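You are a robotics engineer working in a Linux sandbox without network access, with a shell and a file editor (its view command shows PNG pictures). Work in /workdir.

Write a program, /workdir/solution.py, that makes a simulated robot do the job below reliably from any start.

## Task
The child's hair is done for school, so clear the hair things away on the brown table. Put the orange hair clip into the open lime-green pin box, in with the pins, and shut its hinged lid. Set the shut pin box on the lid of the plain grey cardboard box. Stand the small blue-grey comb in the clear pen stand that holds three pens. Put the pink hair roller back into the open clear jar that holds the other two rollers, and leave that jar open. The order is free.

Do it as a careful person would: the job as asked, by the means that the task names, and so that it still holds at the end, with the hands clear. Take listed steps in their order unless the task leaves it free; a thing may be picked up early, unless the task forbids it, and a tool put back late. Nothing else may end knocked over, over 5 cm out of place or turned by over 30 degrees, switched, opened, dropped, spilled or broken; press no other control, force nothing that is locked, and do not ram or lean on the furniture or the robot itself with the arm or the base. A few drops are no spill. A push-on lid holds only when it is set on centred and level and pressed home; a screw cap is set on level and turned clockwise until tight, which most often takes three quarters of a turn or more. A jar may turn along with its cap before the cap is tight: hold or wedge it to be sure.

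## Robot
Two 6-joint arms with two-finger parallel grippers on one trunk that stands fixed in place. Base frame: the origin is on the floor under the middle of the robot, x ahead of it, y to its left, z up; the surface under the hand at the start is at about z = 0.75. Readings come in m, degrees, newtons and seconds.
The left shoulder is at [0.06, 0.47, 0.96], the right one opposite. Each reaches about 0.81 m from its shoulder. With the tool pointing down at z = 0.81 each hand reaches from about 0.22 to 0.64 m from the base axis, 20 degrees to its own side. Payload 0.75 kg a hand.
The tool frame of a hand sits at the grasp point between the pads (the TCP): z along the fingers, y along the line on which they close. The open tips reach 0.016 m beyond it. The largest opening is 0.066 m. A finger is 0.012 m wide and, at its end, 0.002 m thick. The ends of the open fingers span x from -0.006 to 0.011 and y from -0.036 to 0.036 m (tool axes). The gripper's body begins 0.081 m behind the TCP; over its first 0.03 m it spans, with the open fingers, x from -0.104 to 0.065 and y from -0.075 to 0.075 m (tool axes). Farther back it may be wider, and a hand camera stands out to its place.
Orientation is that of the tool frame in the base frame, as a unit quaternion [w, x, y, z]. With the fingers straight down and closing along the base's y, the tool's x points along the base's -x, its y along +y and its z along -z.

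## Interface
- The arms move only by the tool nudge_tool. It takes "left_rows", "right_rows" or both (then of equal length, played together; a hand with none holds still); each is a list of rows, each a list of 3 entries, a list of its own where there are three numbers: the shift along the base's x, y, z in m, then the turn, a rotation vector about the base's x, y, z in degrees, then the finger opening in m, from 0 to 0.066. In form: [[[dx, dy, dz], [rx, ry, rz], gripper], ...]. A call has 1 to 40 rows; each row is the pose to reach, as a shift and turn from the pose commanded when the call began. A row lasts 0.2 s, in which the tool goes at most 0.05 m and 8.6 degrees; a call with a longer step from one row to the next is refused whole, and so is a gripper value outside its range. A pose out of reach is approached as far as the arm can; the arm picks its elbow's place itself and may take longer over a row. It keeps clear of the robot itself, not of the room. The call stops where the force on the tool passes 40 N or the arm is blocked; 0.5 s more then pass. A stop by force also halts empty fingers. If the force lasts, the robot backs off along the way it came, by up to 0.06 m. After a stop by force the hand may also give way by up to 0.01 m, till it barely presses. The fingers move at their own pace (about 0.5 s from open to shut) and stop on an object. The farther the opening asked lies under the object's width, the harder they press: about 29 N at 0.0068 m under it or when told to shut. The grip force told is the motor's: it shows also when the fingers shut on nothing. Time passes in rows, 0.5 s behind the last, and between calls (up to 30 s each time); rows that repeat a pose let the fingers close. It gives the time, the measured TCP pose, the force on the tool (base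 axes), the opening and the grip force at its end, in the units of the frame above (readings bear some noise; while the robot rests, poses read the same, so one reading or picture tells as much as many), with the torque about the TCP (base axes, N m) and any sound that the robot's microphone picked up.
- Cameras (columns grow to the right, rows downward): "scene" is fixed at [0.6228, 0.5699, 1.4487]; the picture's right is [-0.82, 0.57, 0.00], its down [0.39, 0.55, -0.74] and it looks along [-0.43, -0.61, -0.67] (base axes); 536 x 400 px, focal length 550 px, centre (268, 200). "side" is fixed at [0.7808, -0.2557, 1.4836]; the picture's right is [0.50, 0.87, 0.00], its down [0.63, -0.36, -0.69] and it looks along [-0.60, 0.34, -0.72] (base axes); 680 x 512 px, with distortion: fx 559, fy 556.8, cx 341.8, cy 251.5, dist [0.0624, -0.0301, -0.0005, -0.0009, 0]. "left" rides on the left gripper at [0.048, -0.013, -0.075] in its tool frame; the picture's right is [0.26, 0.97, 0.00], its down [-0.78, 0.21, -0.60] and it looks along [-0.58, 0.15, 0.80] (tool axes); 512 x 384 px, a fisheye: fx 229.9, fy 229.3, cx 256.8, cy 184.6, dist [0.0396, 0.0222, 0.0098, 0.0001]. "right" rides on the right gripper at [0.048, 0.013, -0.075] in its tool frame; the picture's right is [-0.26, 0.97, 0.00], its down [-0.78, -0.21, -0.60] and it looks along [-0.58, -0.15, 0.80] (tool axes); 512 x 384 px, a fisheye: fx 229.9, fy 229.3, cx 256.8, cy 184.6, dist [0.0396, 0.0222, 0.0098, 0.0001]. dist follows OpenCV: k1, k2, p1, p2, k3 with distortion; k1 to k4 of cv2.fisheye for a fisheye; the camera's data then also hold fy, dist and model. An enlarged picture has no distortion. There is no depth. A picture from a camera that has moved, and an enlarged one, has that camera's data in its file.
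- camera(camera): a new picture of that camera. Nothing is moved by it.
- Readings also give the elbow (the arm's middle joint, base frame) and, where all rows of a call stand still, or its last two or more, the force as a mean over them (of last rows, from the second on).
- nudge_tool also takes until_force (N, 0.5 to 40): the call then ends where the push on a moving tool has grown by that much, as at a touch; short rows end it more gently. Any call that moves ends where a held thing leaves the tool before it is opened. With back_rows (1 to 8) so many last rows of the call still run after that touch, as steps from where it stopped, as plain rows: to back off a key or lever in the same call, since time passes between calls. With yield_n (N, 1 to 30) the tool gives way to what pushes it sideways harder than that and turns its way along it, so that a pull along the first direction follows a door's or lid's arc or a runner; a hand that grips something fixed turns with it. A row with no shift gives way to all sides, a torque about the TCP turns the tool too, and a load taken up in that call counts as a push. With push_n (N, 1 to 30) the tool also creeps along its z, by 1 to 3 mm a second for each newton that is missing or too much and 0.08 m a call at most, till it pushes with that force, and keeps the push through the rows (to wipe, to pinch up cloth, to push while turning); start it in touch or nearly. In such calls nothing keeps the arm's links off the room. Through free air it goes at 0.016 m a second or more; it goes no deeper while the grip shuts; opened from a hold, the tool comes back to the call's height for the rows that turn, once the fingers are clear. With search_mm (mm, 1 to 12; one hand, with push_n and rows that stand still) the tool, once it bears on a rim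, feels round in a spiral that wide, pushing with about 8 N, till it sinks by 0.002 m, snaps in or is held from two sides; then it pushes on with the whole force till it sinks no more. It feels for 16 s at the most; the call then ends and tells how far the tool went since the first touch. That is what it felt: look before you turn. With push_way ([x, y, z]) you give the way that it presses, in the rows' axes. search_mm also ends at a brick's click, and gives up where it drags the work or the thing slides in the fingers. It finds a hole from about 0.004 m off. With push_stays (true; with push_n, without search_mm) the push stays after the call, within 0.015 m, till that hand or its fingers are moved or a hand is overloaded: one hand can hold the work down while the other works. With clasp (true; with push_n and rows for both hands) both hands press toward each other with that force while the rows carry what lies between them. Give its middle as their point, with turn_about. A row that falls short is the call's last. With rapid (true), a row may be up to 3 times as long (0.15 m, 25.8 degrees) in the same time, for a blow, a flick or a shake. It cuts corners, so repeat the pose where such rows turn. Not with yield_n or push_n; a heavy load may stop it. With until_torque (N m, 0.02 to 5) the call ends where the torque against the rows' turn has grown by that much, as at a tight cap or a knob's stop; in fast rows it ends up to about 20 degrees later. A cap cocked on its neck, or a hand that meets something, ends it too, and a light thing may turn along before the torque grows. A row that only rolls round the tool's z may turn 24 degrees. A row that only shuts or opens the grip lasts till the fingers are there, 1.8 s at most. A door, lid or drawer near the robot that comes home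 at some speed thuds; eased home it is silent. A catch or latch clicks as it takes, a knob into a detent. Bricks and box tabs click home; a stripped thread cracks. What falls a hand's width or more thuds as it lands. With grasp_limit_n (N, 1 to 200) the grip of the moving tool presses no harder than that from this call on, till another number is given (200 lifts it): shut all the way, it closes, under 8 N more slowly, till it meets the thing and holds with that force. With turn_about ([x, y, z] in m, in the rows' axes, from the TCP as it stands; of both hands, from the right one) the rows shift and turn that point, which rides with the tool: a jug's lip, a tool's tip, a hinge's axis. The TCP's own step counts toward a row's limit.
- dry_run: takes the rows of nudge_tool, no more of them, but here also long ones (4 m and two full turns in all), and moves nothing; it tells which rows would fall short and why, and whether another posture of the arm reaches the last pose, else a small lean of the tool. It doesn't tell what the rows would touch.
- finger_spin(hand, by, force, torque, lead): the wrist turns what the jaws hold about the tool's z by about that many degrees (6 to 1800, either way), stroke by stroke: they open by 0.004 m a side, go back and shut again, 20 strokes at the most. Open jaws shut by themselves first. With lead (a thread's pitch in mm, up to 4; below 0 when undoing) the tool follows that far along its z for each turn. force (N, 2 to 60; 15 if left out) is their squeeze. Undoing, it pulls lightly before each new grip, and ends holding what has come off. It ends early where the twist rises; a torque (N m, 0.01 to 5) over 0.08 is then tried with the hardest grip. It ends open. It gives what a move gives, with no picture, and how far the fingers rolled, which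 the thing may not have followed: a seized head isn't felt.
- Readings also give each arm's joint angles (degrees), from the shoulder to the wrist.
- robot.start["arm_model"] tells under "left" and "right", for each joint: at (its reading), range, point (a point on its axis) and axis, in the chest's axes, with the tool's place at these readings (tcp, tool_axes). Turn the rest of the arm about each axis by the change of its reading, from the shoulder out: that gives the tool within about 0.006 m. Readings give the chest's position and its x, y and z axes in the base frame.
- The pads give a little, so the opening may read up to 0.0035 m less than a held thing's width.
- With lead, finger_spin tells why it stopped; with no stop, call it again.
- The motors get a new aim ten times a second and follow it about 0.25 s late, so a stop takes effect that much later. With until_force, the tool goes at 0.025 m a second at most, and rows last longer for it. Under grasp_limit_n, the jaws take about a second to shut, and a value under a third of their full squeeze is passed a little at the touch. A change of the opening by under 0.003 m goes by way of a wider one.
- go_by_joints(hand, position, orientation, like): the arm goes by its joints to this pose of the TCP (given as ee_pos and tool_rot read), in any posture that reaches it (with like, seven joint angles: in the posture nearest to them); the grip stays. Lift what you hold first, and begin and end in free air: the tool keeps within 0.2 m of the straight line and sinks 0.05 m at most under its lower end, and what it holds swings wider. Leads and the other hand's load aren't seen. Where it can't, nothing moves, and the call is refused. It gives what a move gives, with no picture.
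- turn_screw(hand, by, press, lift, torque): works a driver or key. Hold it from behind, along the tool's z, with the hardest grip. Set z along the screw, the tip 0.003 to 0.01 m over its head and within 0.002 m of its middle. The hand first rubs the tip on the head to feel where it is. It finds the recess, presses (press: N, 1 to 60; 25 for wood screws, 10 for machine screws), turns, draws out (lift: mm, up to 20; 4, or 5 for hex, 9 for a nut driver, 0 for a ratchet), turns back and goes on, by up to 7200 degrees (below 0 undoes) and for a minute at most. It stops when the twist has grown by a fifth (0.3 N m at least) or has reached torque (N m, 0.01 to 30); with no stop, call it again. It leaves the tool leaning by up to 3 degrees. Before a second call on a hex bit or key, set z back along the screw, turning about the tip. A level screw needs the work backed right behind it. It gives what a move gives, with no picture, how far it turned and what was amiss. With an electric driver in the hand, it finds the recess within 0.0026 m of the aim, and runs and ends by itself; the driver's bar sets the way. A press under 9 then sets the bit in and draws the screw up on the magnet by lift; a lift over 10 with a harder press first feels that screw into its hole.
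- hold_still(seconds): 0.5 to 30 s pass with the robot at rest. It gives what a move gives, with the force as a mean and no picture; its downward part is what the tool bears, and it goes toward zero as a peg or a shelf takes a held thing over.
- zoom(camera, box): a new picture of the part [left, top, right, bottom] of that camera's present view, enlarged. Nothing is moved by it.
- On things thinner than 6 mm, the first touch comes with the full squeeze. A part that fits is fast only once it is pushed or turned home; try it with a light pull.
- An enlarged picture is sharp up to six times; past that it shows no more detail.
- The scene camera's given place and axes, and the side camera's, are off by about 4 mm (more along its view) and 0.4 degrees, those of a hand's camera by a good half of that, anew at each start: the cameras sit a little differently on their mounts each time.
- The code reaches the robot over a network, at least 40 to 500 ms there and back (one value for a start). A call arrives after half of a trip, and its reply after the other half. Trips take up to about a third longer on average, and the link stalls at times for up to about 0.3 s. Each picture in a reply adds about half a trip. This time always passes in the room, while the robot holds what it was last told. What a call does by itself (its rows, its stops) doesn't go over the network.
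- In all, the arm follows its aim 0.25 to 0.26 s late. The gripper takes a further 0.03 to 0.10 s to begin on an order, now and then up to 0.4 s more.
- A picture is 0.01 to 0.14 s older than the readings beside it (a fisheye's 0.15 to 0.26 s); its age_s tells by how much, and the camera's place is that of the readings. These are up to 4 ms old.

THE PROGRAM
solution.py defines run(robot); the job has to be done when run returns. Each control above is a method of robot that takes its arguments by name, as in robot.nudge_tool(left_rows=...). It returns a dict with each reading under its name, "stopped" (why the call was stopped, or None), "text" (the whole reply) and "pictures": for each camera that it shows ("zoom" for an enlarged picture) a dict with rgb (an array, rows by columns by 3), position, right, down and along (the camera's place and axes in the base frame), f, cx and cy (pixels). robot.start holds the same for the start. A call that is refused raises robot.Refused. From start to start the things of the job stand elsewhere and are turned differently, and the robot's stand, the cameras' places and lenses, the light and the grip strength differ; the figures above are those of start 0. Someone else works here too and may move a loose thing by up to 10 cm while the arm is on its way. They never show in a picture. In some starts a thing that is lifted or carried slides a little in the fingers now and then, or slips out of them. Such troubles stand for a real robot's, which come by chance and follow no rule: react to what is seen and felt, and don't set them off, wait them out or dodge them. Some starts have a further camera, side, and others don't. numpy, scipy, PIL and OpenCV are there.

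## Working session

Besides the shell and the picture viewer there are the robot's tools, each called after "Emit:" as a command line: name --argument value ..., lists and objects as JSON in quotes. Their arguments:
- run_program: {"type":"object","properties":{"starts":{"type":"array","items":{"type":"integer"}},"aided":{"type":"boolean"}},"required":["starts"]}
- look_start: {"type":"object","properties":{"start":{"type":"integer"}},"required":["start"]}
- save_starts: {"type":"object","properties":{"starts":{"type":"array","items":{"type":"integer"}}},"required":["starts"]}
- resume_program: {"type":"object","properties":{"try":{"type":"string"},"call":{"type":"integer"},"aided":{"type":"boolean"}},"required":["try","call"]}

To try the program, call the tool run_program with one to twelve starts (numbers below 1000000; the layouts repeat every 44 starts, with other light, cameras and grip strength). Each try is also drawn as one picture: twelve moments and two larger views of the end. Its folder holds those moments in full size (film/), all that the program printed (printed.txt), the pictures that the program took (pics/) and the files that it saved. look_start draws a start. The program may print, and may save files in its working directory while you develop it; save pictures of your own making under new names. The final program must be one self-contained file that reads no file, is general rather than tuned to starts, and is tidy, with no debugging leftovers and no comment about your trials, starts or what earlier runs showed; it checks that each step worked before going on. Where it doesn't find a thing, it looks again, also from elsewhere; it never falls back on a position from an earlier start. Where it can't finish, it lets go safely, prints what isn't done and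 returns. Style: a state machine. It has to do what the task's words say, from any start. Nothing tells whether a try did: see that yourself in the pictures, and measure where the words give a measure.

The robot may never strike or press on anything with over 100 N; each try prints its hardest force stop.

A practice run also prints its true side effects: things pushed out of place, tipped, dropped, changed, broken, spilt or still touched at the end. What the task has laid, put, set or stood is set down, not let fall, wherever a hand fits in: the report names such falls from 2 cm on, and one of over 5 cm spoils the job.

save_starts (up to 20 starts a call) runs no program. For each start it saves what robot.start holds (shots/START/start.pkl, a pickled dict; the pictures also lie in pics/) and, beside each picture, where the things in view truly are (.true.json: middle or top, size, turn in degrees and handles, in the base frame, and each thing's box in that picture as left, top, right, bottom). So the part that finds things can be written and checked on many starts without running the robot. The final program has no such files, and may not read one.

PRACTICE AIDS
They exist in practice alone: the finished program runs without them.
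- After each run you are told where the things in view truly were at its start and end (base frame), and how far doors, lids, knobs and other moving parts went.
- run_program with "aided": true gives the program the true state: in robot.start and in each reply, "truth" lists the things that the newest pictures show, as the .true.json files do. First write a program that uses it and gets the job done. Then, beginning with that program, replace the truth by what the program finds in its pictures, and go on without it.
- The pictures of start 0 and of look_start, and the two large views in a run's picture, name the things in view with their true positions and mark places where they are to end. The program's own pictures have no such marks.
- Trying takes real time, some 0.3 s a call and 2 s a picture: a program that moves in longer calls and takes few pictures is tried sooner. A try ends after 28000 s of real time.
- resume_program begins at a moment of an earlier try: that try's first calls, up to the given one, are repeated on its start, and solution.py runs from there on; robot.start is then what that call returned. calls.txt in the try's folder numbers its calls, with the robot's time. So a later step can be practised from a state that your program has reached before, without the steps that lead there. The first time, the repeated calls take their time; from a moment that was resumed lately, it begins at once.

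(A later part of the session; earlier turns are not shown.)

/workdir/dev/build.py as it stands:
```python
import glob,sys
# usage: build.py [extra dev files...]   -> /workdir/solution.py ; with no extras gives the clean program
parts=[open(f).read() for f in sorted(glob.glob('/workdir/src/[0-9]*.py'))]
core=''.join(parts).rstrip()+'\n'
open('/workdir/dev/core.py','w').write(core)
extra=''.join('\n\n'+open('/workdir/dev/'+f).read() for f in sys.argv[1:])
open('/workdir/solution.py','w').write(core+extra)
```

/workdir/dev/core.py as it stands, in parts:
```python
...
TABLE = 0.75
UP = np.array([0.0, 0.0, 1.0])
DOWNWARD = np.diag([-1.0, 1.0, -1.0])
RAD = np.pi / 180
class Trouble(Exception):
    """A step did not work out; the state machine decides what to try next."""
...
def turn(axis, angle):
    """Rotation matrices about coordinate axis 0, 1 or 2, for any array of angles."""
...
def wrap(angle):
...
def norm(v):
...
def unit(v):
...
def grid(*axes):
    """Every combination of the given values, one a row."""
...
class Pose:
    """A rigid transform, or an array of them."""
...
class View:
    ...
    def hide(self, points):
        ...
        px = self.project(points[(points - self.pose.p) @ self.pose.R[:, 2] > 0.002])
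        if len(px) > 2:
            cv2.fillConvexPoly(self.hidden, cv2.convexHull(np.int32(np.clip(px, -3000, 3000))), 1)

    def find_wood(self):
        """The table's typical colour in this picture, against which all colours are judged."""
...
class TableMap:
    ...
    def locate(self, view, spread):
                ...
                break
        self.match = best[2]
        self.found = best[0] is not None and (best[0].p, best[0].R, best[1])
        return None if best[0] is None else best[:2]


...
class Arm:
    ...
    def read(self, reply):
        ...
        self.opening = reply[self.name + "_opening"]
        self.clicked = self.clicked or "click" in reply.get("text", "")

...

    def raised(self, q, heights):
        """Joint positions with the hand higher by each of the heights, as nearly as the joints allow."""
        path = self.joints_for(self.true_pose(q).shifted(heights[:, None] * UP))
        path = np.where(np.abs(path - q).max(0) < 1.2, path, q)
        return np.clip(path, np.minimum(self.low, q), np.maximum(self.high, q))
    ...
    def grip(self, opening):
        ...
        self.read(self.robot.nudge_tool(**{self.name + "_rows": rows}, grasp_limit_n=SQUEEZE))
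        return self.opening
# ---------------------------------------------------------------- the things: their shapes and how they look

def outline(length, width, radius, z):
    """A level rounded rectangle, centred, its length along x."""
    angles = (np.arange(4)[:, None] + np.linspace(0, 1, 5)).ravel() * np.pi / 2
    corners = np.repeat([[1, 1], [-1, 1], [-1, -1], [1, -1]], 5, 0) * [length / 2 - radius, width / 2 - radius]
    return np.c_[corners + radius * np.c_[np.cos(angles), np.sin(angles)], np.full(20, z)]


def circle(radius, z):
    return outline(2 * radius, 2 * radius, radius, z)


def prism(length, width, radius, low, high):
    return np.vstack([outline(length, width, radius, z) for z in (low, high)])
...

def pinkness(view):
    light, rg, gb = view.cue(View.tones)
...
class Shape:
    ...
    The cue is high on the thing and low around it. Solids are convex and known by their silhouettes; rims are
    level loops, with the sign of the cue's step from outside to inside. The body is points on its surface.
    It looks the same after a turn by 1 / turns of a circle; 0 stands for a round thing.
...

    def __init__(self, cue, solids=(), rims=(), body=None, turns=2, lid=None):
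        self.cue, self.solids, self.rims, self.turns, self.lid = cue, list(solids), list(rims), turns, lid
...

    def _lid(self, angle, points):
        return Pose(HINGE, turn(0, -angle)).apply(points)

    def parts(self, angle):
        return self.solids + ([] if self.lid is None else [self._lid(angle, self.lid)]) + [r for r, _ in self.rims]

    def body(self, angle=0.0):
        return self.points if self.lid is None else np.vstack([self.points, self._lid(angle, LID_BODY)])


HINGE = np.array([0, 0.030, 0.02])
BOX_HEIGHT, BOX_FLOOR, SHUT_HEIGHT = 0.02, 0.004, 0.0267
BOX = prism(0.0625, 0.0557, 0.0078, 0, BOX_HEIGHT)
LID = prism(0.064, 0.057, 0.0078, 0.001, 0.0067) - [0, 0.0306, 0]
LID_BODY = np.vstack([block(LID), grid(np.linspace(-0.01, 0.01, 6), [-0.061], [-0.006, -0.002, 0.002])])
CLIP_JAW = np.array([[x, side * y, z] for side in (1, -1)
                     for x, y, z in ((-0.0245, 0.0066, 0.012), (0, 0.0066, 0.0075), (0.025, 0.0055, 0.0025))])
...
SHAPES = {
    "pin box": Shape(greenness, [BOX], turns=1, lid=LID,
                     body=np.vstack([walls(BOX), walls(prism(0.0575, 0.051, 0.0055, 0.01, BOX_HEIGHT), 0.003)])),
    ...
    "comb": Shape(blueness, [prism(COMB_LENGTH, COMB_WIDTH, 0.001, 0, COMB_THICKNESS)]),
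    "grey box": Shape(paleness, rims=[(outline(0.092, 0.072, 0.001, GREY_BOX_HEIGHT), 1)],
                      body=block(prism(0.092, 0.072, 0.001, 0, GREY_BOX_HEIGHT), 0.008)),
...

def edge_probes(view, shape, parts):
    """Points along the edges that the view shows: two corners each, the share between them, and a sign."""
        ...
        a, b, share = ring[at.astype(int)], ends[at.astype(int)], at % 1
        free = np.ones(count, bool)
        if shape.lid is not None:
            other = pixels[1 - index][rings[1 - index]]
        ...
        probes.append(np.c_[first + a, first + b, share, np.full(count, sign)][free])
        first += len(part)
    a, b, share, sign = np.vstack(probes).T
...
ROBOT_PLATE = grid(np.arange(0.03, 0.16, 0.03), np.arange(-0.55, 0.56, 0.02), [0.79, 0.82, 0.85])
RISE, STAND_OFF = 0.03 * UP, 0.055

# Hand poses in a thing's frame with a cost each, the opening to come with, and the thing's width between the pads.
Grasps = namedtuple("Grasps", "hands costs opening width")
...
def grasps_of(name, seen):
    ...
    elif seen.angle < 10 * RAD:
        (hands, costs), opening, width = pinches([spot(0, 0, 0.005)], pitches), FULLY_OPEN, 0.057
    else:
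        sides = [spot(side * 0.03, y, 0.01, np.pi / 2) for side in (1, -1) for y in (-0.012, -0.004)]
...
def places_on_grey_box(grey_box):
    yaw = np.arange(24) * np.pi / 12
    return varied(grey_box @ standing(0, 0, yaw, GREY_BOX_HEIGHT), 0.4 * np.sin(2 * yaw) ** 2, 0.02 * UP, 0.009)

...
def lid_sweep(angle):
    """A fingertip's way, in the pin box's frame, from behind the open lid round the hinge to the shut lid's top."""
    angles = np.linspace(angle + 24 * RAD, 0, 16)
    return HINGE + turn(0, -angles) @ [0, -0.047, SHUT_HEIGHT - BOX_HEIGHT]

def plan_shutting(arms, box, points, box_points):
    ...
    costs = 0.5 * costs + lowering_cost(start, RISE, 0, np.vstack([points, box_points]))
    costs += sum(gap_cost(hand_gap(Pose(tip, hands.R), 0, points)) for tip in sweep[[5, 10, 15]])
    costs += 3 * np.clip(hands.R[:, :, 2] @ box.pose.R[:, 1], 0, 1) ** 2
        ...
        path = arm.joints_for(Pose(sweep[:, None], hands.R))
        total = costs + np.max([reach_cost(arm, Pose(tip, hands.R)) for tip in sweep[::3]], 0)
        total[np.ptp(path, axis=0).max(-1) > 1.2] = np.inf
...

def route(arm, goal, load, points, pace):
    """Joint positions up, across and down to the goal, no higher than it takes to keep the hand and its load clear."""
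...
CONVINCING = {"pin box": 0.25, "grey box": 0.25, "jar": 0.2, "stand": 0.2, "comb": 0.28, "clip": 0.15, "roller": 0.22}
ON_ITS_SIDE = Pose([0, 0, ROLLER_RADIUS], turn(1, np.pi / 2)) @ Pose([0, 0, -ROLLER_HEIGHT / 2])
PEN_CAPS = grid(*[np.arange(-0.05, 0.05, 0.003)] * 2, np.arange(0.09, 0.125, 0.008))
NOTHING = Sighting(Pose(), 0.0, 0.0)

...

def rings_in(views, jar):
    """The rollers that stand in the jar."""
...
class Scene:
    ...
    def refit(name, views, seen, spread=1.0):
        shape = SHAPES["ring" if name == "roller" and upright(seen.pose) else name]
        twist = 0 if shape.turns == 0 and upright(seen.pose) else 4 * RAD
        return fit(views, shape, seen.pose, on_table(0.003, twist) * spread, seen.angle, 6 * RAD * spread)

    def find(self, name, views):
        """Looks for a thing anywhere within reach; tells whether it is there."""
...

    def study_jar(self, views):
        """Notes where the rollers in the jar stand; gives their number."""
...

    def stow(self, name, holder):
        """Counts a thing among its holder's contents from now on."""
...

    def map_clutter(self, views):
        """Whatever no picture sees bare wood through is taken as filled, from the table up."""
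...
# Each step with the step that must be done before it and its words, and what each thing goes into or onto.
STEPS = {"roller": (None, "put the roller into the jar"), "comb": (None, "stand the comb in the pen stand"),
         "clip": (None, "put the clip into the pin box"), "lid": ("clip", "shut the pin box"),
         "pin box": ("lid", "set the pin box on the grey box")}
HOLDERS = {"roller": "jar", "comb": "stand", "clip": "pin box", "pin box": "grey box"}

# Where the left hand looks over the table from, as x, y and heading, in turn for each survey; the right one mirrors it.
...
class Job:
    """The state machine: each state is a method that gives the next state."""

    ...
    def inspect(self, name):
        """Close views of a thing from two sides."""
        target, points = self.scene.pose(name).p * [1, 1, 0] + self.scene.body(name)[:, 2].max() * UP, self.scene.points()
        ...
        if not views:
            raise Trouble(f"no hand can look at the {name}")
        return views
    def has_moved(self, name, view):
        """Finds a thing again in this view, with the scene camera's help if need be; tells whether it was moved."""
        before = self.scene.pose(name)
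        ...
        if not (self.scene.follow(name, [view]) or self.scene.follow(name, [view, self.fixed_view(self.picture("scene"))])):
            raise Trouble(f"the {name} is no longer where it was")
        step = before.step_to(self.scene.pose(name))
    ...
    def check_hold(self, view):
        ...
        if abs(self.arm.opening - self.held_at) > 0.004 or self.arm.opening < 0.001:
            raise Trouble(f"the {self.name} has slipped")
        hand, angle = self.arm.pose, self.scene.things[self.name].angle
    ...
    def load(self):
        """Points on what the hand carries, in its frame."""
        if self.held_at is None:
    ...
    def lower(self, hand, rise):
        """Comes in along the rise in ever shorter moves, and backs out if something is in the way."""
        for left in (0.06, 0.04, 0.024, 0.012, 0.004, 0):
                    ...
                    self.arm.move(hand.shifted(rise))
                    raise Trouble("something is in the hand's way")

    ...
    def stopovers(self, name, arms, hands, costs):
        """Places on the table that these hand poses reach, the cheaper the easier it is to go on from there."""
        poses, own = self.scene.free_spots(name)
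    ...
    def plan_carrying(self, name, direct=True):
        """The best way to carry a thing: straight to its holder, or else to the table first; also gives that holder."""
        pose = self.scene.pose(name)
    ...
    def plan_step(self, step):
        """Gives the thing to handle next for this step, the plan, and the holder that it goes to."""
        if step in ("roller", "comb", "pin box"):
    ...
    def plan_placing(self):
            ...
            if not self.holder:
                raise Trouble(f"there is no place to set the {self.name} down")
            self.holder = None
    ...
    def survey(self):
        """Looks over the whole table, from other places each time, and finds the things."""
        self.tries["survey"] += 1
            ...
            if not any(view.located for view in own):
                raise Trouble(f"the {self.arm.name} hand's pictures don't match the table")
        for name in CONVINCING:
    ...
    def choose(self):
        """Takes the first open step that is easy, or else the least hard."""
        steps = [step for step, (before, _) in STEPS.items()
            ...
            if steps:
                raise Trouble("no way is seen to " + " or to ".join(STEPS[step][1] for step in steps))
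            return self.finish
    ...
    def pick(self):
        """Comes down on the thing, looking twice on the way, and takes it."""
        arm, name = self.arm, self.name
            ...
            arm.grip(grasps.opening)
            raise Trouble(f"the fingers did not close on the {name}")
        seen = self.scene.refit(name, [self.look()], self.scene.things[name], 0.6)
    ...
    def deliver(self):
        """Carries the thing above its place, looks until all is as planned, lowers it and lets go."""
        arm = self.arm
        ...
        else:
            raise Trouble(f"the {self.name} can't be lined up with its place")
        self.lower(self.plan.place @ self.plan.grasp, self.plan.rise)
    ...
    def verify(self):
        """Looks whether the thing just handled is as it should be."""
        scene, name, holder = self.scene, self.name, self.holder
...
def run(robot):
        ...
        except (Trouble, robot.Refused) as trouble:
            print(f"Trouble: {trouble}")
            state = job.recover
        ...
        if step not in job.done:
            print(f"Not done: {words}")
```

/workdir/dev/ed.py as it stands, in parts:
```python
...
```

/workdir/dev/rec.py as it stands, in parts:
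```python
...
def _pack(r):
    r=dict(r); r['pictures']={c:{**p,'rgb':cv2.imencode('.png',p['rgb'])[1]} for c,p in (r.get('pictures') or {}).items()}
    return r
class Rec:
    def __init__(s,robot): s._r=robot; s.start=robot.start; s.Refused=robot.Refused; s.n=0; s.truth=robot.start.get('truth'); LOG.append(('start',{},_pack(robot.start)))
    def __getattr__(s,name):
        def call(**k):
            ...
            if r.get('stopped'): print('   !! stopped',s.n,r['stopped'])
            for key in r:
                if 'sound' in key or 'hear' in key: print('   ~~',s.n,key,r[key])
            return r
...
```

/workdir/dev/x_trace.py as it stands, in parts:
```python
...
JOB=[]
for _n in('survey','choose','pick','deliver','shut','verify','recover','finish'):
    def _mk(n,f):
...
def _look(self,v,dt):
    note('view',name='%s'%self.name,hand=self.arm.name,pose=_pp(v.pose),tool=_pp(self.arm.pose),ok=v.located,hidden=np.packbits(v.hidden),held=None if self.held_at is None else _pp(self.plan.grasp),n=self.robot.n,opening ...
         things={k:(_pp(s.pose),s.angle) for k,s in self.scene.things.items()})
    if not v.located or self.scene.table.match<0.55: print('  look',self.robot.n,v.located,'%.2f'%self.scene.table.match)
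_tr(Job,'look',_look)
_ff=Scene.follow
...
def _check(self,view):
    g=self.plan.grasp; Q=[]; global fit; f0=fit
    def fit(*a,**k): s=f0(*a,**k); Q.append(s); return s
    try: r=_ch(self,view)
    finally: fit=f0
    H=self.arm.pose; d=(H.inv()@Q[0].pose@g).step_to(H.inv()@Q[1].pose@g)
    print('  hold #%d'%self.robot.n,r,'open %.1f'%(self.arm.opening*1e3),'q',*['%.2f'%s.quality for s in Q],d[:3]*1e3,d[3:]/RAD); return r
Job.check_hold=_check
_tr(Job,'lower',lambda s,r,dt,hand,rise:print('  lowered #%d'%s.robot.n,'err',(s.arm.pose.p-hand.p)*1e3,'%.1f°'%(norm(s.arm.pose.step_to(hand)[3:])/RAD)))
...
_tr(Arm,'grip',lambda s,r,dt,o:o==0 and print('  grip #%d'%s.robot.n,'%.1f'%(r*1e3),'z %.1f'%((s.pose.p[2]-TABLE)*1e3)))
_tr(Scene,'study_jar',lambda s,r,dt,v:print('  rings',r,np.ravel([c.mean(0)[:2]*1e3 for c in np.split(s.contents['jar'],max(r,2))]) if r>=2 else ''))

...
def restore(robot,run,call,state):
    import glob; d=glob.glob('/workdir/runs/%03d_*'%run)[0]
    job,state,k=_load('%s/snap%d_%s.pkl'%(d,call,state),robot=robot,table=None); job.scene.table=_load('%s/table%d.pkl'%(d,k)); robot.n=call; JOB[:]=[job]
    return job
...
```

```bash
cd /workdir/dev; cat > e1.py <<'E'
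from ed import *
edit('20',("""        if len(px) > 2:
            cv2.fillConvexPoly(self.hidden, cv2.convexHull(np.int32(np.clip(px, -3000, 3000))), 1)
""","""        if len(px) > 2:
            cv2.fillConvexPoly(self.hidden, cv2.convexHull(np.int32(np.clip(px, -3000, 3000))), 1)
        self.cues.pop(View.shown, None)
"""),("""        self.match = best[2]
        self.found = best[0] is not None and (best[0].p, best[0].R, best[1])
""",""))
edit('30',("""self.clicked or "click" in reply.get("text", "")""","""self.clicked or "click" in str(reply.get("heard"))"""),
("""    def raised(self, q, heights):
        \"\"\"Joint positions with the hand higher by each of the heights, as nearly as the joints allow.\"\"\"
        path = self.joints_for(self.true_pose(q).shifted(heights[:, None] * UP))
""","""    def raised(self, q, rise, slant=0):
        \"\"\"Joint positions on the hand's way up, at first on a slant, as nearly as the joints allow.\"\"\"
        heights = np.linspace(0, rise, 2 + int(rise / 0.014))[:, None]
        path = self.joints_for(self.true_pose(q).shifted(heights * UP + np.minimum(heights, 0.05) * slant))
"""),
("""        return self.opening
""","""        return self.opening

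    def open(self):
        if self.asked < FULLY_OPEN:
            self.grip(FULLY_OPEN)

    def touch_down(self, farthest):
        \"\"\"Sinks in short moves until the hand or its load bears on something; tells whether it does.\"\"\"
        start = self.pose
        for depth in np.arange(0.003, farthest, 0.003):
            self.move(start.shifted(-depth * UP), 0.003, touching=True)
            if self.pose.p[2] > start.p[2] - depth + 0.0028:
                return True
        return False
"""))
edit('40',("""def pinkness(view):""","""def deep_blue(view):
    _, rg, gb = view.cue(View.tones)
    return 10 * np.minimum(-gb - 0.24, -rg - 0.19)


def pinkness(view):"""),
("turns=2, lid=None):","turns=2, lid=()):"),
("""    def _lid(self, angle, points):
        return Pose(HINGE, turn(0, -angle)).apply(points)

    def parts(self, angle):
        return self.solids + ([] if self.lid is None else [self._lid(angle, self.lid)]) + [r for r, _ in self.rims]

    def body(self, angle=0.0):
        return self.points if self.lid is None else np.vstack([self.points, self._lid(angle, LID_BODY)])
""","""    def parts(self, angle):
        return self.solids + [swung(part, angle) for part in self.lid] + [rim for rim, _ in self.rims]

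    def body(self, angle=0.0):
        return np.vstack([self.points, swung(LID_BODY, angle)]) if self.lid else self.points


def swung(points, angle):
    \"\"\"Points of the pin box's lid, given from its hinge, with the lid open by the angle.\"\"\"
    return Pose(HINGE, turn(0, -angle)).apply(points)
"""),
("""LID_BODY = np.vstack([block(LID), grid(np.linspace(-0.01, 0.01, 6), [-0.061], [-0.006, -0.002, 0.002])])
""","""TAB = prism(0.018, 0.007, 0.0005, 0.001, 0.0035) - [0, 0.061, 0]
BARREL = prism(0.04, 0.004, 0.0005, -0.002, 0.002)
LID_BODY = np.vstack([block(LID), walls(TAB, 0.002), grid([-0.005, 0, 0.005], [-0.06], [-0.006, -0.002])])
"""),("lid=LID,","lid=[LID, TAB, BARREL],"),
("level loops, with the sign of the cue's step from outside to inside. The body is points on its surface.","level loops, with the sign of the cue's step from outside to inside; a lid is solids that swing on the hinge.\n    The body is points on its surface."))
cut('50',"        free = np.ones(count, bool)\n","        first += len(part)","""        free, spots = np.ones(count, bool), px[a] + share[:, None] * (px[b] - px[a])
        for other in (pixels[k][rings[k]] for k in range(len(parts)) if shape.lid and k != index):
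            outward = unit(np.roll(other, -1, 0) - other)[:, ::-1] * [1, -1]
            free[1:] &= ((spots[1:, None] - other) * outward).sum(-1).max(1) > 1
        probes.append(np.c_[first + a, first + b, share, np.full(count, sign)][free])
""")
edit('60',("""        (hands, costs), opening, width = pinches([spot(0, 0, 0.005)], pitches), FULLY_OPEN, 0.057
""","""        beside_tab = [spot(side * x, 0.0015, z) for side in (1, -1) for x, z in ((0.011, 0.006), (0.016, 0.009), (0.02, 0.012))]
        (hands, costs), opening, width = pinches(beside_tab, pitches), FULLY_OPEN, 0.059
"""),("0.4 * np.sin(2 * yaw) ** 2, 0.02 * UP, 0.009)","0.4 * np.sin(2 * yaw) ** 2, RISE, 0.007)"),
("""    angles = np.linspace(angle + 24 * RAD, 0, 16)
""","""    angles = (angle + 24 * RAD) * (1 - np.linspace(0, 1, 91) ** 1.3)
"""),("sweep[[5, 10, 15]]","sweep[[40, 65, 90]]"),("sweep[::3]","sweep[::18]"),
("RISE, STAND_OFF = 0.03 * UP, 0.055\n","RISE, STAND_OFF = 0.03 * UP, 0.055\nSLANTS = np.vstack([np.zeros(3), 0.6 * turn(2, np.arange(8) * np.pi / 4)[:, :, 0]])\n"))
cut('60',"def route(",None,'''def clearance(hands, opening, load, points):
    """How far each hand pose keeps the hand and its load from the points and from the table."""
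    carried = hands.apply(load)
    near = points[((points > carried.min((0, 1)) - 0.04) & (points < carried.max((0, 1)) + 0.04)).all(1)]
    gaps = cKDTree(np.vstack([near, [0, 0, 0]])).query(carried)[0]
    return np.minimum(np.minimum(gaps, carried[..., 2] - TABLE).min(-1), hand_gap(hands, opening, points))


def route(arm, goal, load, points, pace):
    """Joint positions up, across and down to the goal, no higher than it takes to keep the hand and its load clear."""
    def gaps(path):
        return clearance(arm.true_pose(path), arm.opening, load, points)

    def ease(q, slant):
        return np.minimum(gaps(arm.raised(q, 0.06, slant)), 0.014).mean() - 0.001 * norm(slant)

    ends, best = (arm.q, arm.joints_for(goal)), (0.004, None)
    slants = [SLANTS[0] if ease(q, SLANTS[0]) > 0.013 else max(SLANTS, key=lambda slant: ease(q, slant)) for q in ends]
    for level in TABLE + np.arange(0, 0.31, 0.025):
        up, down = (arm.raised(q, max(level - pose.p[2], 0), slant) for q, pose, slant in zip(ends, (arm.pose, goal), slants))
        count = 2 * int(np.abs((down[-1] - up[-1]) * [1, 1, 1, 0.7, 0.7, 0.6]).max() / pace) + 3
        across = np.linspace(up[-1], down[-1], count)
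        gap = gaps(across).min()
        if gap > best[0] and all(leg.min() > min(0.003, leg[0] - 0.001) for leg in (gaps(up), gaps(down))):
            best = gap, np.vstack([up[1:], across[::2], down[::-1]])
            if gap > 0.022:
                break
    if best[1] is None or arm.slack(ends[1]) < -2 * RAD:
        raise Trouble(f"the {arm.name} arm finds no clear way")
    return best[1]
''')
edit('50',("def edge_probes(",'''def pivoting(thing, pivot, shifts, turns):
    """The ways in which a thing may be off: shifted along the pivot's axes, or turned about them by some degrees."""
    spins = pivot.R.T * np.array(turns)[:, None] * RAD
    return np.vstack([np.c_[pivot.R.T * np.array(shifts)[:, None], 0 * spins],
                      np.c_[np.cross(spins, thing.p - pivot.p), spins]])


def edge_probes('''))
edit('70',("NOTHING = Sighting","STAND_INSIDE = grid(*[np.arange(-0.03, 0.031, 0.003)] * 2, np.arange(0.02, 0.08, 0.006))\nNOTHING = Sighting"),
("ON_ITS_SIDE =",'''HOLDERS = {"roller": "jar", "comb": "stand", "clip": "pin box", "pin box": "grey box"}
ON_ITS_SIDE ='''),
("def rings_in(",'''def shape_of(name, pose):
    return SHAPES["ring" if name == "roller" and upright(pose) else name]


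def rings_in('''),
('''        shape = SHAPES["ring" if name == "roller" and upright(seen.pose) else name]
''','''        shape = shape_of(name, seen.pose)
'''))
cut('70',"    def find(self","    def study_jar",'''    def _best_guess(self, name, views, guesses):
        """The best fit among the guesses; the jar must hold rollers and the stand pens."""
        found = [self.refit(name, views, guess, 1.5) for guess in guesses]
        if name == "jar":
            found = [seen for seen in found if rings_in(views, seen.pose)]
        if name == "stand":
            found = [seen for seen in found if strength(views, orangeness, seen.pose.apply(PEN_CAPS)).max() > 0.1]
        return best_of(found)

    def find(self, name, views):
        """Looks for a thing anywhere within reach; tells whether it is there."""
        self.things.pop(name, None)
        for lying in (False, True)[:1 + (name == "roller")]:
            guesses = self._guesses(name, views, np.array([0.42, 0.04]), np.array([0.25, 0.44]), lying)
            seen = self._best_guess(name, views, guesses)
            if seen.quality > CONVINCING[name]:
                self.things[name] = seen
                return True
        return False

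    def follow(self, name, views):
        """Finds a thing again at or near its last place; tells whether it is there."""
        last = self.things[name]
        here = self.refit(name, views, last)
        away = [guess for guess in self._guesses(name, views, last.pose.p, 0.12, not upright(last.pose))
                if norm((guess.pose.p - here.pose.p)[:2]) > 0.005 or here.quality < 1.3 * CONVINCING[name]]
        there = self._best_guess(name, views, away)
        seen = there if there.quality > 1.15 * here.quality else here
        if seen.quality < CONVINCING[name] * (0.7 if seen is here else 1):
            return False
        step = 2 * np.pi / (SHAPES[name].turns or 360)
        back = step * np.round(wrap(last.pose.yaw - seen.pose.yaw) / step) if upright(seen.pose) else 0
        self.things[name] = seen._replace(pose=seen.pose @ standing(0, 0, back, 0))
        return True

    def confirm(self, name, view):
        """Tells whether the view plainly shows the thing in its place."""
        seen = self.refit(name, [view], self.things[name])
        if seen.quality < CONVINCING[name] or norm(seen.pose.p - self.pose(name).p) > 0.003:
            return False
        self.things[name] = seen
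        return True

    def is_stowed(self, name, views):
        """Tells whether the thing is seen where it is to end."""
        holder = self.pose(HOLDERS[name])
        if name == "roller":
            return self.study_jar(views) > 2
        if name == "comb":
            return (strength(views, deep_blue, holder.apply(STAND_INSIDE)) > 0.3).sum() > 30
        floor, tilt = (BOX_FLOOR, 8) if name == "clip" else (GREY_BOX_HEIGHT, 1)
        rough = [seen.pose @ standing(0, 0, yaw, 0) for seen in candidates(views, SHAPES[name], 2, holder.p, 0.025, TABLE + floor)
                 for yaw in np.arange(0, 2 * np.pi, np.pi if name == "clip" else np.pi / 2)]
        seen = best_of(fit(views, SHAPES[name], pose, pivoting(pose, pose, [0.003, 0.003, 0.001], [tilt, tilt, 5]), 0.0, 5 * RAD)
                       for pose in rough)
        if seen.quality < CONVINCING[name]:
            return False
        self.things[name], placed = seen, holder.inv() @ seen.pose
        if name == "clip":
            return (np.abs(placed.apply(SHAPES[name].solids[0])) < [0.0315, 0.028, 0.027]).all()
        return (np.abs(placed.p[:2]) < [0.025, 0.018]).all() and seen.angle < AJAR

''')
cut('70',"    def stow(","    def map_clutter",'''    def stow(self, name):
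        """Counts a thing among its holder's contents from now on."""
        if name in self.things:
            points = self.pose(HOLDERS[name]).inv().apply(self.body(name))
            self.contents[HOLDERS[name]] = np.vstack([points, self.contents.get(HOLDERS[name], points[:0])])
            del self.things[name]

''')
edit('40',("BOX_HEIGHT, BOX_FLOOR, SHUT_HEIGHT = 0.02, 0.004, 0.0267","BOX_HEIGHT, BOX_FLOOR, SHUT_HEIGHT, AJAR = 0.02, 0.004, 0.0267, 4 * RAD"))
E
python3 e1.py
cat > ../src/80_job.py <<'E'


# ---------------------------------------------------------------- the job

# Each step with the step that must be done before it, and its words.
STEPS = {"roller": (None, "put the roller into the jar"), "comb": (None, "stand the comb in the pen stand"),
         "clip": (None, "put the clip into the pin box"), "lid": ("clip", "shut the pin box"),
         "pin box": ("lid", "set the pin box on the grey box")}

# Where the left hand looks over the table from, as x, y and heading, in turn for each survey; the right one mirrors it.
LOOKOUTS = ([(0.25, 0.12, 0), (0.45, 0.27, -75)], [(0.36, 0.1, -35), (0.42, 0.2, 20)])
PARKED = (0.28, 0.47, 0)
EASY, MOST_TRIES, MOST_TROUBLES = 8.0, 14, 12

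# What is in the hand: the opening that holds it, the model that it is watched by, and where in the hand that fits.
Held = namedtuple("Held", "opening shape look")


def lookout(arm, x, y, heading):
    side = np.sign(arm.shoulder[1])
    return Pose([x, side * y, 1.0], turn(2, side * heading * RAD) @ DOWNWARD)


class Job:
    """The state machine: each state is a method that gives the next state."""

    def __init__(self, robot):
        self.robot, self.scene = robot, Scene()
        self.arms = [Arm(robot, name) for name in ("left", "right")]
        self.arm = self.arms[0]
        self.done, self.tries = set(), Counter()
        self.step = self.name = self.holder = self.plan = self.held = None
        self.scene.table.add(self.fixed_view(robot.start["pictures"]["scene"]))

    # Looking.

    def picture(self, camera):
        return self.robot.camera(camera=camera)["pictures"][camera]

    def fixed_view(self, picture):
        view = View(picture)
        for arm in self.arms:
            arm.hide_in(view)
        self.hide_load(view)
        return view

    def hide_load(self, view):
        if self.held:
            view.hide(self.arm.pose.apply((self.load()[:, None] + grid(*[[-0.002, 0.002]] * 3)).reshape(-1, 3)))

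    def look(self):
        view = View(self.picture(self.arm.name))
        view.located = self.arm.locate(view, self.scene.table)
        return view

    def inspect(self, name):
        """Close views of a thing from two sides."""
        target, points = self.scene.pose(name).p * [1, 1, 0] + self.scene.body(name)[:, 2].max() * UP, self.scene.points()
        choices = {arm: [vantage(arm, target, 0.075, heading * RAD, points) for heading in (-60, 60)] for arm in self.arms}
        self.use(min(self.arms, key=lambda arm: sum(c for c, _ in choices[arm]) - 0.5 * (arm is self.arm)))
        views = []
        for cost, hand in sorted(choices[self.arm], key=lambda c: norm(self.arm.joints_for(c[1]) - self.arm.q)):
            if np.isfinite(cost):
                self.travel(hand)
                self.arm.open()
                views.append(self.look())
        if not views:
            raise Trouble(f"no hand can look at the {name}")
        return views

    def peek(self, name, view):
        """Steps aside to where the fingers and their load hide least of the thing, and looks from there."""
        arm, body = self.arm, self.scene.body(name)[None]
        shifts = grid(*[np.arange(-0.09, 0.1, 0.03)] * 2, [0.01, 0.04])
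        hands = arm.pose.shifted(shifts)
        shown = np.array([view.at(hand @ arm.lens_pose()).sample(view.cue(View.shown), body).mean() for hand in hands])
        able = (arm.slack(arm.joints_for(hands)) > 0) & (clearance(hands, arm.opening, self.load(), self.obstacles()) > 0.015)
        if able.any():
            self.travel(hands[np.where(able, shown - 1.5 * norm(shifts), -1).argmax()])
        view = self.look()
        self.hide_load(view)
        return view

    def has_moved(self, name, view):
        """Finds a thing again in this view, with the scene camera's help if need be; tells whether it was moved."""
        before = self.scene.pose(name)
        if not (self.scene.follow(name, [view]) or self.scene.follow(name, [view, self.fixed_view(self.picture("scene"))])):
            raise Trouble(f"the {name} is no longer where it was")
        step = before.step_to(self.scene.pose(name))
        return norm(step[:3]) > 0.005 or norm(step[3:]) > 6 * RAD

    def sight_load(self, view, spread):
        """Where in the hand the picture shows the load, if it may have slid by so much between the pads."""
        hand = self.arm.pose
        thing = hand @ self.held.look
        modes = pivoting(thing, hand, [0.002, 0.0004, 0.002], [1, 4, 1]) * spread
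        seen = fit([view], self.held.shape, thing, modes, self.scene.things[self.name].angle)
        return seen._replace(pose=hand.inv() @ seen.pose)

    def check_hold(self, view):
        """Makes sure that the thing is still held, and tells whether it sits as it did; if not, notes how it sits now."""
        if abs(self.arm.opening - self.held.opening) > 0.004 or self.arm.opening < 0.001:
            raise Trouble(f"the {self.name} has slipped")
        steady, *slid = (self.sight_load(view, spread) for spread in (0.15, 1, 3))
        seen = best_of(slid)
        if seen.quality < max(1.3 * steady.quality, CONVINCING[self.name]):
            return True
        self.plan = self.plan._replace(grasp=self.plan.grasp @ self.held.look @ seen.pose.inv())
        self.held = self.held._replace(look=seen.pose)
        return False

    # Moving.

    def load(self):
        """Points on what the hand carries, in its frame."""
        if not self.held:
            return np.zeros((1, 3))
        return self.plan.grasp.inv().apply(SHAPES[self.name].body(self.scene.things[self.name].angle)[::3])

    def obstacles(self):
        return self.scene.points(self.name if self.held else None)

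    def travel(self, hand):
        self.arm.follow(route(self.arm, hand, self.load(), self.obstacles(), (3.5 if self.held else 5.5) * RAD))

    def park(self):
        if norm(self.arm.pose.p - lookout(self.arm, *PARKED).p) > 0.04:
            self.travel(lookout(self.arm, *PARKED))

    def use(self, arm):
        if arm is not self.arm:
            self.park()
            self.arm = arm

    def lower(self, hand, rise):
        """Comes in along the rise in ever shorter moves, and backs out if something is in the way."""
        for left in (0.08, 0.06, 0.04, 0.024, 0.012, 0.004, 0):
            if left < norm(rise) - 0.006:
                goal = hand.shifted(left * unit(rise))
                self.arm.move(goal, 0.006)
                if (self.arm.pose.p - goal.p) @ unit(rise) > 0.008:
                    self.arm.move(hand.shifted(rise))
                    raise Trouble("something is in the hand's way")

    def let_go(self, play, rise):
        """Opens the fingers by the play and draws back along the rise."""
        pose = self.arm.pose @ self.plan.grasp.inv()
        if not self.holder:
            pose = standing(*pose.apply(SHAPES[self.name].solids[0]).mean(0)[:2], self.plan.place.yaw)
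        self.scene.things[self.name] = self.scene.things[self.name]._replace(pose=pose)
        width, self.held = self.held.opening, None
        self.arm.grip(width + 0.001 + play)
        self.arm.move(self.arm.pose.shifted(0.5 * rise), 0.004)
        self.arm.move(self.arm.pose.shifted(0.6 * rise))

    # Planning.

    def places(self, name):
        pose, points = self.scene.pose(HOLDERS[name]), self.scene.points(name)
        if name == "roller":
            return places_in_jar(pose, points)
        if name == "comb":
            return places_in_stand(pose, points)
        if name == "clip":
            return places_in_box(pose, self.scene.pose(name), points)
        return places_on_grey_box(pose)

    def stopovers(self, name, arms, hands, costs):
        """Places on the table that these hand poses reach, the cheaper the easier it is to go on from there."""
        poses, own = self.scene.free_spots(name)
        own = own + 2 * norm(poses.p - self.scene.pose(name).p)
        onward, points = grasps_of(name, Sighting(standing(0, 0), 0.0, 1.0)), self.scene.points(name)
        placing = [placing_costs(arm, onward, self.places(name), points).min(1) for arm in self.arms]
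        ahead = cost_by_pose(self.arms, onward.hands, onward.costs + np.array(placing), poses)
        best = np.argsort(own + np.minimum(ahead, 20) + cost_by_pose(arms, hands, costs, poses))[:24]
        ahead = [min((picking_costs(arm, onward, poses[i], points) + cost).min() for arm, cost in zip(self.arms, placing))
                 for i in best]
        turns = ROLLER_TURNS if name == "roller" else Pose()[None]
        return varied(poses[best].shifted(0.0005 * UP), own[best] + np.minimum(ahead, 100), RISE, 0.009, turns)

    def plan_carrying(self, name, direct=True):
        """The best way to carry a thing: straight to its holder, or else to the table first; also gives that holder."""
        pose = self.scene.pose(name)
        grasps, points = grasps_of(name, self.scene.things[name]), (self.scene.points(), self.scene.points(name))
        plan = best_plan(self.arms, grasps, pose, self.places(name), *points) if direct else NO_PLAN
        if plan.cost > EASY:
            picking = [picking_costs(arm, grasps, pose, points[0]) for arm in self.arms]
            stop = best_plan(self.arms, grasps, pose, self.stopovers(name, self.arms, grasps.hands, picking), *points)
            if stop.cost + 3 < min(plan.cost, 100):
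                return stop._replace(cost=stop.cost + 3), None
        return plan, HOLDERS[name]

    def plan_step(self, step):
        """Gives the thing to handle next for this step, the plan, and the holder that it goes to."""
        if step in ("roller", "comb", "pin box"):
            return step, *self.plan_carrying(step)
        box, others = self.scene.pose("pin box"), self.scene.points("pin box", "clip", "roller")
        shut = grasps_of("pin box", Sighting(box, 0.0, 1.0))
        if min(picking_costs(arm, shut, box, others).min() for arm in self.arms) < EASY:
            if step == "lid":
                choice = "pin box", plan_shutting(self.arms, self.scene.things["pin box"], self.scene.points("pin box"),
                                                  self.scene.body("pin box")), None
            else:
                choice = "clip", *self.plan_carrying("clip")
            if np.isfinite(choice[1].cost):
                return choice
        return "pin box", *self.plan_carrying("pin box", direct=False)

    def plan_placing(self):
        """Chooses the place anew for the grip as it is, on the table if the holder is out of reach; gives the play there."""
        arm, grasp, hands = self.arm, self.plan.grasp, self.plan.grasp[None]
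        grasps = Grasps(hands, np.zeros(1), None, self.held.opening + 0.001)
        while True:
            places = self.places(self.name) if self.holder else self.stopovers(self.name, [arm], hands, [np.zeros(1)])
            swing = np.abs(arm.joints_for(places.poses @ grasp) - arm.joints_for(self.plan.place @ grasp)).max(-1)
            costs = placing_costs(arm, grasps, places, self.obstacles())[0] + np.minimum(swing, 1.5)
            if np.isfinite(costs).any():
                self.plan = self.plan._replace(place=places.poses[costs.argmin()], rise=places.rises[costs.argmin()])
                return places.play
            if not self.holder:
                raise Trouble(f"there is no place to set the {self.name} down")
            self.holder = None

    def above_place(self):
        return (self.plan.place @ self.plan.grasp).shifted(self.plan.rise)

    # The states.

    def survey(self):
        """Looks over the whole table, from other places each time, and finds the things."""
        scene = self.scene
        self.tries["survey"] += 1
        for self.arm in sorted(self.arms, key=lambda arm: arm is not self.arm):
            self.park()
        views = [self.fixed_view(self.picture("scene"))]
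        scene.table.add(views[0])
        for self.arm in self.arms[::-1]:
            self.arm.open()
            own = []
            for spot in LOOKOUTS[(self.tries["survey"] - 1) % len(LOOKOUTS)] + [PARKED]:
                self.travel(lookout(self.arm, *spot))
                own.append(self.look())
                if own[-1].located:
                    scene.table.add(own[-1])
                    views.append(own[-1])
            if self.tries["survey"] == 1:
                self.arm.find_fingertips(own)
            if not any(view.located for view in own):
                raise Trouble(f"the {self.arm.name} hand's pictures don't match the table")
        for name in CONVINCING:
            if name not in self.done and not (name in scene.things and scene.follow(name, views)):
                scene.contents.pop(name, None)
                scene.find(name, views)
        scene.map_clutter(views)
        if "stand" in scene.things and "stand" not in scene.contents:
            scene.study_stand(views)
            close = self.inspect("stand")
            scene.follow("stand", views + close)
            scene.study_stand(views + close)
        if "jar" in scene.things and "roller" not in self.done and scene.study_jar(views) != 2:
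            scene.study_jar(self.inspect("jar"))
        for name, holder in HOLDERS.items():
            if self.tries[name] and name not in self.done | set(scene.things) and holder in scene.things:
                self.check_stowed(name)
        return self.choose

    def choose(self):
        """Takes the first open step that is easy, or else the least hard."""
        steps = [step for step, (before, _) in STEPS.items()
                 if step not in self.done and before in self.done | {None} and self.tries[step] < MOST_TRIES]
        choices = []
        for step in steps:
            needed = {"pin box"} if step == "lid" else {step, HOLDERS[step]}
            if needed <= set(self.scene.things):
                choices.append((step, *self.plan_step(step)))
                if choices[-1][2].cost < 2 * EASY:
                    break
        choices = [choice for choice in choices if np.isfinite(choice[2].cost)]
        if not choices:
            if steps:
                raise Trouble("no way is seen to " + " or to ".join(STEPS[step][1] for step in steps))
            return self.finish
        self.step, self.name, self.plan, self.holder = min(choices, key=lambda choice: choice[2].cost)
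        self.tries[self.step] += 1
        self.use(self.plan.arm)
        return self.shut if self.plan.grasp is None else self.pick

    def pick(self):
        """Comes down on the thing, looking twice on the way, and takes it."""
        arm, name, scene = self.arm, self.name, self.scene
        grasps = grasps_of(name, scene.things[name])

        def hand():
            return scene.pose(name) @ self.plan.grasp

        above = hand().shifted(RISE)
        hovers = above.shifted(np.array([-above.R[:, 2], UP, 0.5 * UP, 0 * UP]) * STAND_OFF)
        joints = arm.joints_for(hovers)
        able = ((arm.slack(joints) > 0) & (np.abs(joints - joints[-1]).max(-1) < 1)
                & (hand_gap(hovers, FULLY_OPEN, scene.points()) > 0.012))
        arm.grip(FULLY_OPEN if able.any() else grasps.opening)
        self.travel(hovers[able.argmax() if able.any() else -1])
        if self.has_moved(name, self.look()):
            return self.choose
        arm.grip(grasps.opening)
        arm.move(hand().shifted(RISE + 0.015 * UP))
        arm.move(hand().shifted(RISE), 0.006)
        if self.has_moved(name, self.look()):
            arm.follow(arm.raised(arm.q, 0.03))
            return self.choose
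        self.lower(hand(), RISE)
        if hand().p[2] < TABLE + 0.004:
            arm.move(hand().shifted(-0.003 * UP), touching=True)
        width = arm.grip(0)
        if not max(0.6 * grasps.width - 0.002, 0.0008) < width < grasps.width + 0.005:
            arm.grip(grasps.opening)
            raise Trouble(f"the fingers did not close on the {name}")
        view = self.look()
        seen = scene.refit(name, [view], scene.things[name], 0.6)
        if seen.quality > CONVINCING[name]:
            scene.things[name] = seen
        self.plan = self.plan._replace(grasp=scene.pose(name).inv() @ arm.pose)
        self.held = Held(width, shape_of(name, scene.pose(name)), self.plan.grasp.inv())
        self.held = self.held._replace(look=self.sight_load(view, 1).pose)
        self.tries["holding"] = 0
        arm.move(arm.pose.shifted(RISE), 0.006)
        return self.deliver

    def deliver(self):
        """Carries the thing above its place, looks until all is as planned, lowers it and lets go."""
        arm, scene, just_seen = self.arm, self.scene, False
        self.check_hold(self.look())
        play = self.plan_placing()
        for _ in range(8):
            if norm(arm.pose.step_to(self.above_place()) * [1, 1, 1, 0.1, 0.1, 0.1]) > 0.02:
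                self.travel(self.above_place().shifted(0.012 * UP))
            arm.move(self.above_place(), 0.006)
            view = self.look()
            steady = self.check_hold(view)
            self.hide_load(view)
            if self.holder and not scene.confirm(self.holder, view) and not just_seen:
                view, steady = self.peek(self.holder, view), False
                just_seen = not self.has_moved(self.holder, view)
                if self.holder == "jar":
                    scene.study_jar([view])
            if self.holder or not steady:
                play = self.plan_placing()
            if steady and norm(arm.pose.step_to(self.above_place()) * [1, 1, 0.5, 0.05, 0.05, 0.05]) < 0.005:
                break
        else:
            raise Trouble(f"the {self.name} can't be lined up with its place")
        self.lower(self.plan.place @ self.plan.grasp, self.plan.rise)
        if self.holder == "grey box" and not arm.touch_down(0.014):
            raise Trouble("the grey box is not felt under the pin box")
        self.let_go(play, self.plan.rise)
        return self.verify

    def shut(self):
        """Swings the lid over with the closed fingertips, so slowly that the box stays put, and presses it home."""
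        arm = self.arm
        arm.open()
        self.travel(self.plan.place.shifted(2 * RISE))
        if self.has_moved("pin box", self.look()):
            return self.choose
        box = self.scene.things["pin box"]
        sweep = Pose(box.pose.apply(lid_sweep(box.angle)), self.plan.place.R)
        arm.grip(0.002)
        self.lower(sweep[0], 2 * RISE)
        arm.clicked = False
        arm.follow(arm.joints_for(sweep[1:-4]))
        for depth in (-0.002, 0.003, 0.007, 0.012, 0.018):
            if not arm.clicked:
                arm.move(sweep[-1].shifted(-depth * UP), 0.003, touching=True)
        arm.move(sweep[-1].shifted(RISE))
        self.scene.things["pin box"] = box._replace(angle=0.0)
        return self.verify

    def check_stowed(self, name):
        views = self.inspect(HOLDERS[name])
        if name != "pin box":
            self.scene.follow(HOLDERS[name], views)
        if self.scene.is_stowed(name, views):
            self.done.add(name)
            self.scene.stow(name)
        return name in self.done

    def verify(self):
        """Looks whether the thing just handled is as it should be."""
        if self.holder:
            if not self.check_stowed(self.name):
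                raise Trouble(f"the {self.name} is not seen in its place")
        elif not self.scene.follow(self.name, self.inspect(self.name)):
            raise Trouble(f"the {self.name} is not where it was left")
        elif self.plan.grasp is None and self.scene.things["pin box"].angle < AJAR:
            self.done.add("lid")
        return self.choose

    def recover(self):
        """With a load, tries its holder once more and then the table; with none, starts again from a fresh look."""
        self.tries["trouble"] += 1
        if self.held and self.arm.grip(0) < max(0.4 * self.held.opening, 0.001):
            self.held = None
        if not self.held:
            self.arm.follow(self.arm.raised(self.arm.q, 0.04))
            return self.survey if self.tries["trouble"] < MOST_TROUBLES else self.finish
        self.tries["holding"] += 1
        self.held = self.held._replace(opening=self.arm.opening)
        if self.tries["holding"] > 1:
            self.holder = None
        return self.deliver if self.tries["holding"] < 4 else self.set_down

    def set_down(self):
        """The last resort: lowers the load straight down until it rests on something."""
        try:
            self.arm.touch_down(self.arm.pose.p[2] - TABLE)
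        finally:
            self.let_go(0.009, RISE)
        return self.survey

    def finish(self):
        self.park()


def run(robot):
    job = Job(robot)
    state = job.survey
    while state and job.tries["trouble"] < 2 * MOST_TROUBLES:
        try:
            state = state()
        except (Trouble, robot.Refused) as trouble:
            print(f"Trouble: {trouble}")
            state = job.recover
    for step, (_, words) in STEPS.items():
        if step not in job.done:
            print(f"Not done: {words}")
E
python3 - <<'E'
from ed import *
edit('x_trace.py',("'recover','finish')","'recover','set_down','finish')"),
("held=None if self.held_at is None else _pp(self.plan.grasp)","held=self.held and _pp(self.plan.grasp)"),
("""    if not v.located or self.scene.table.match<0.55: print('  look',self.robot.n,v.located,'%.2f'%self.scene.table.match)
""","""    if not v.located or max(MATCH)<0.52: print('  look',self.robot.n,v.located,'%.2f'%max(MATCH))
    MATCH.clear()
MATCH=[]
_tr(TableMap,'_align',lambda s,r,dt,*a:MATCH.append(r[2]))
"""),
("""    g=self.plan.grasp; Q=[]; global fit; f0=fit
    def fit(*a,**k): s=f0(*a,**k); Q.append(s); return s
    try: r=_ch(self,view)
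    finally: fit=f0
    H=self.arm.pose; d=(H.inv()@Q[0].pose@g).step_to(H.inv()@Q[1].pose@g)
    print('  hold #%d'%self.robot.n,r,'open %.1f'%(self.arm.opening*1e3),'q',*['%.2f'%s.quality for s in Q],d[:3]*1e3,d[3:]/RAD); return r
""","""    look=self.held.look; SL.clear(); r=_ch(self,view)
    d=Pose().step_to(best_of(SL[1:]).pose@look.inv())
    print('  hold #%d'%self.robot.n,'' if r else 'SLID','%.1f'%(self.arm.opening*1e3),'q',*['%.2f'%s.quality for s in SL],d[:3]*1e3,'%.1f°'%(d[4]/RAD)); return r
SL=[]
_tr(Job,'sight_load',lambda s,r,dt,*a:SL.append(r))
_cf=Scene.confirm
def _confirm(self,name,view):
    b=self.things[name]; s=self.refit(name,[view],b); r=_cf(self,name,view); print('  confirm',name,r,(s.pose.p-b.pose.p)[:2]*1e3,'q%.2f'%s.quality); return r
Scene.confirm=_confirm
_tr(Scene,'is_stowed',lambda s,r,dt,n,v:print('  stowed',n,r,*([(s.pose(HOLDERS[n]).inv()@s.pose(n)).p*1e3,'q%.2f'%s.things[n].quality] if n in s.things and n in('clip','pin box') else [])))
_tr(Arm,'touch_down',lambda s,r,dt,f:print('  touch #%d'%s.robot.n,r,'z %.1f'%((s.pose.p[2]-TABLE)*1e3)))
"""),
("print('  rings',r,np.ravel([c.mean(0)[:2]*1e3 for c in np.split(s.contents['jar'],max(r,2))]) if r>=2 else '')","print('  rings',r,np.ravel([c.mean(0)[:2]*1e3 for c in np.split(s.contents['jar'],r)]) if r>=2 else '')"),
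("job.scene.table=_load(","job.held=getattr(job,'held',None); job.scene.table=_load("))
edit('rec.py',("            for key in r:\n","            s.watch(r.get('truth') or [])\n            for key in r:\n"),
("    def __getattr__(s,name):","""    seen={}
    def watch(s,T):
        job=JOB and JOB[0]; busy={'roller':'hair roller','comb':'fine comb','clip':'orange hair clip','pin box':'pin box'}.get(job and job.held and job.name)
        for t in T:
            n,c=t['name'],np.array(t['centre'])*1e3
            if n in('pin box lid','orange hair clip jaw','hair pin','pen') or n==busy or (busy=='pin box' and 'clip' in n): s.seen.pop(n,None); continue
            if n=='hair roller':
                if t['foot_top_z'][0]>0.752 and t['tilt']<45: continue
            if n in s.seen and sum(u['name']==n for u in T)<(4 if n=='hair roller' else 2):
                c0,t0,k=s.seen[n]
                if 2.5<norm(c-c0)<(110 if n in('fine comb','orange hair clip','pin box','hair roller','roller jar','pen stand','gift box lid') else 30) or abs(t.get('tilt',0)-t0.get('tilt',0))>8: print('   >> #%d-%d'%(k,s.n),n,c-c0,'yaw',t0.get('yaw'),t.get('yaw'),'tilt',t.get('tilt'))
                elif norm(c-c0)<=2.5: c=c0
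            s.seen[n]=(c,t,s.n)
    def __getattr__(s,name):"""))
E
cat > x_res.py <<'E'
def run(robot):
    job=restore(robot,17,220,'pick')
    job.tries['roller']=99
    drive(job,job.choose)
STOP_AT=1
E
python3 build.py x_trace.py x_res.py rec.py; python3 -c "import core"
```

```text
(no output)
```

Emit:
resume_program --try "017_start0" --call 220 --aided true

```text
start 0: the program ran to its end; ended at 474 s after 23 calls; force stops 0; side effects: pin box lid is still touched; picture: runs/020_start0/film.png
truly, at the start (base frame, m): orange hair clip middle [0.334, -0.096, 0.751], turned -64.0 degrees; pin box middle [0.397, -0.107, 0.76], turned 137.0 degrees; pin box lid middle [0.37, -0.136, 0.799], turned to 101.1 degrees (shut 0.0, open 115.0); gift box lid middle [0.54, 0.04, 0.811], turned -90.0 degrees; fine comb middle [0.251, 0.2, 0.751], turned -90.0 degrees; pen stand middle [0.42, 0.23, 0.788], turned -90.0 degrees; hair roller middle [0.213, -0.072, 0.78], turned 87.0 degrees; roller jar middle [0.4, 0.1, 0.794], turned -90.0 degrees; pen middle [0.413, 0.203, 0.811], turned -91.0 degrees; pen middle [0.413, 0.236, 0.812], turned -87.0 degrees; hair roller middle [0.392, 0.114, 0.784], turned -145.0 degrees; hair roller middle [0.415, 0.1, 0.784], turned -145.0 degrees; pen middle [0.43, 0.242, 0.808], turned -89.0 degrees; orange hair clip jaw middle [0.335, -0.098, 0.758], turned to -0.0 degrees (shut 0.0, open 26.0); hair pin middle [0.388, -0.117, 0.755], turned 142.0 degrees; hair pin middle [0.397, -0.107, 0.755], turned 137.0 degrees
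truly, at the end (base frame, m): orange hair clip middle [0.426, -0.08, 0.776], turned -97.0 degrees; pin box middle [0.428, -0.08, 0.779], turned 132.0 degrees; pin box lid middle [0.429, -0.08, 0.793], turned to 0.3 degrees (shut 0.0, open 115.0); gift box lid middle [0.54, 0.04, 0.811], turned -90.0 degrees; fine comb middle [0.405, 0.225, 0.801], turned -89.0 degrees; pen stand middle [0.42, 0.23, 0.788], turned -90.0 degrees; hair roller middle [0.279, 0.013, 0.78], turned -62.0 degrees; roller jar middle [0.4, 0.1, 0.794], turned -90.0 degrees; orange hair clip jaw middle [0.426, -0.083, 0.783], turned to -0.0 degrees (shut 0.0, open 26.0); hair pin middle [0.427, -0.081, 0.774], turned 132.0 degrees; hair pin middle [0.436, -0.072, 0.774], turned 128.0 degrees; hair pin middle [0.416, -0.09, 0.774], turned 138.0 degrees; hair roller middle [0.415, 0.1, 0.784], turned -145.0 degrees; gift box middle [0.54, 0.04, 0.779], turned -90.0 degrees; hair roller middle [0.392, 0.114, 0.784], turned -145.0 degrees; dressing comb middle [0.57, -0.078, 0.752], turned -19.0 degrees
truly, parts that move: pin box lid turns from 0 (shut) to 115 (open) degrees: 101.1 at the start, -0 to 101.1 on the way, 0.3 at the end; orange hair clip jaw turns from 0 (shut) to 26 (open) degrees: -0 at the start, -0 to -0 on the way, -0 at the end
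CRASH _pickle.PicklingError: Can't pickle <function greenness at 0x7f78311c1e40>: import of module '<run_path>' failed
```

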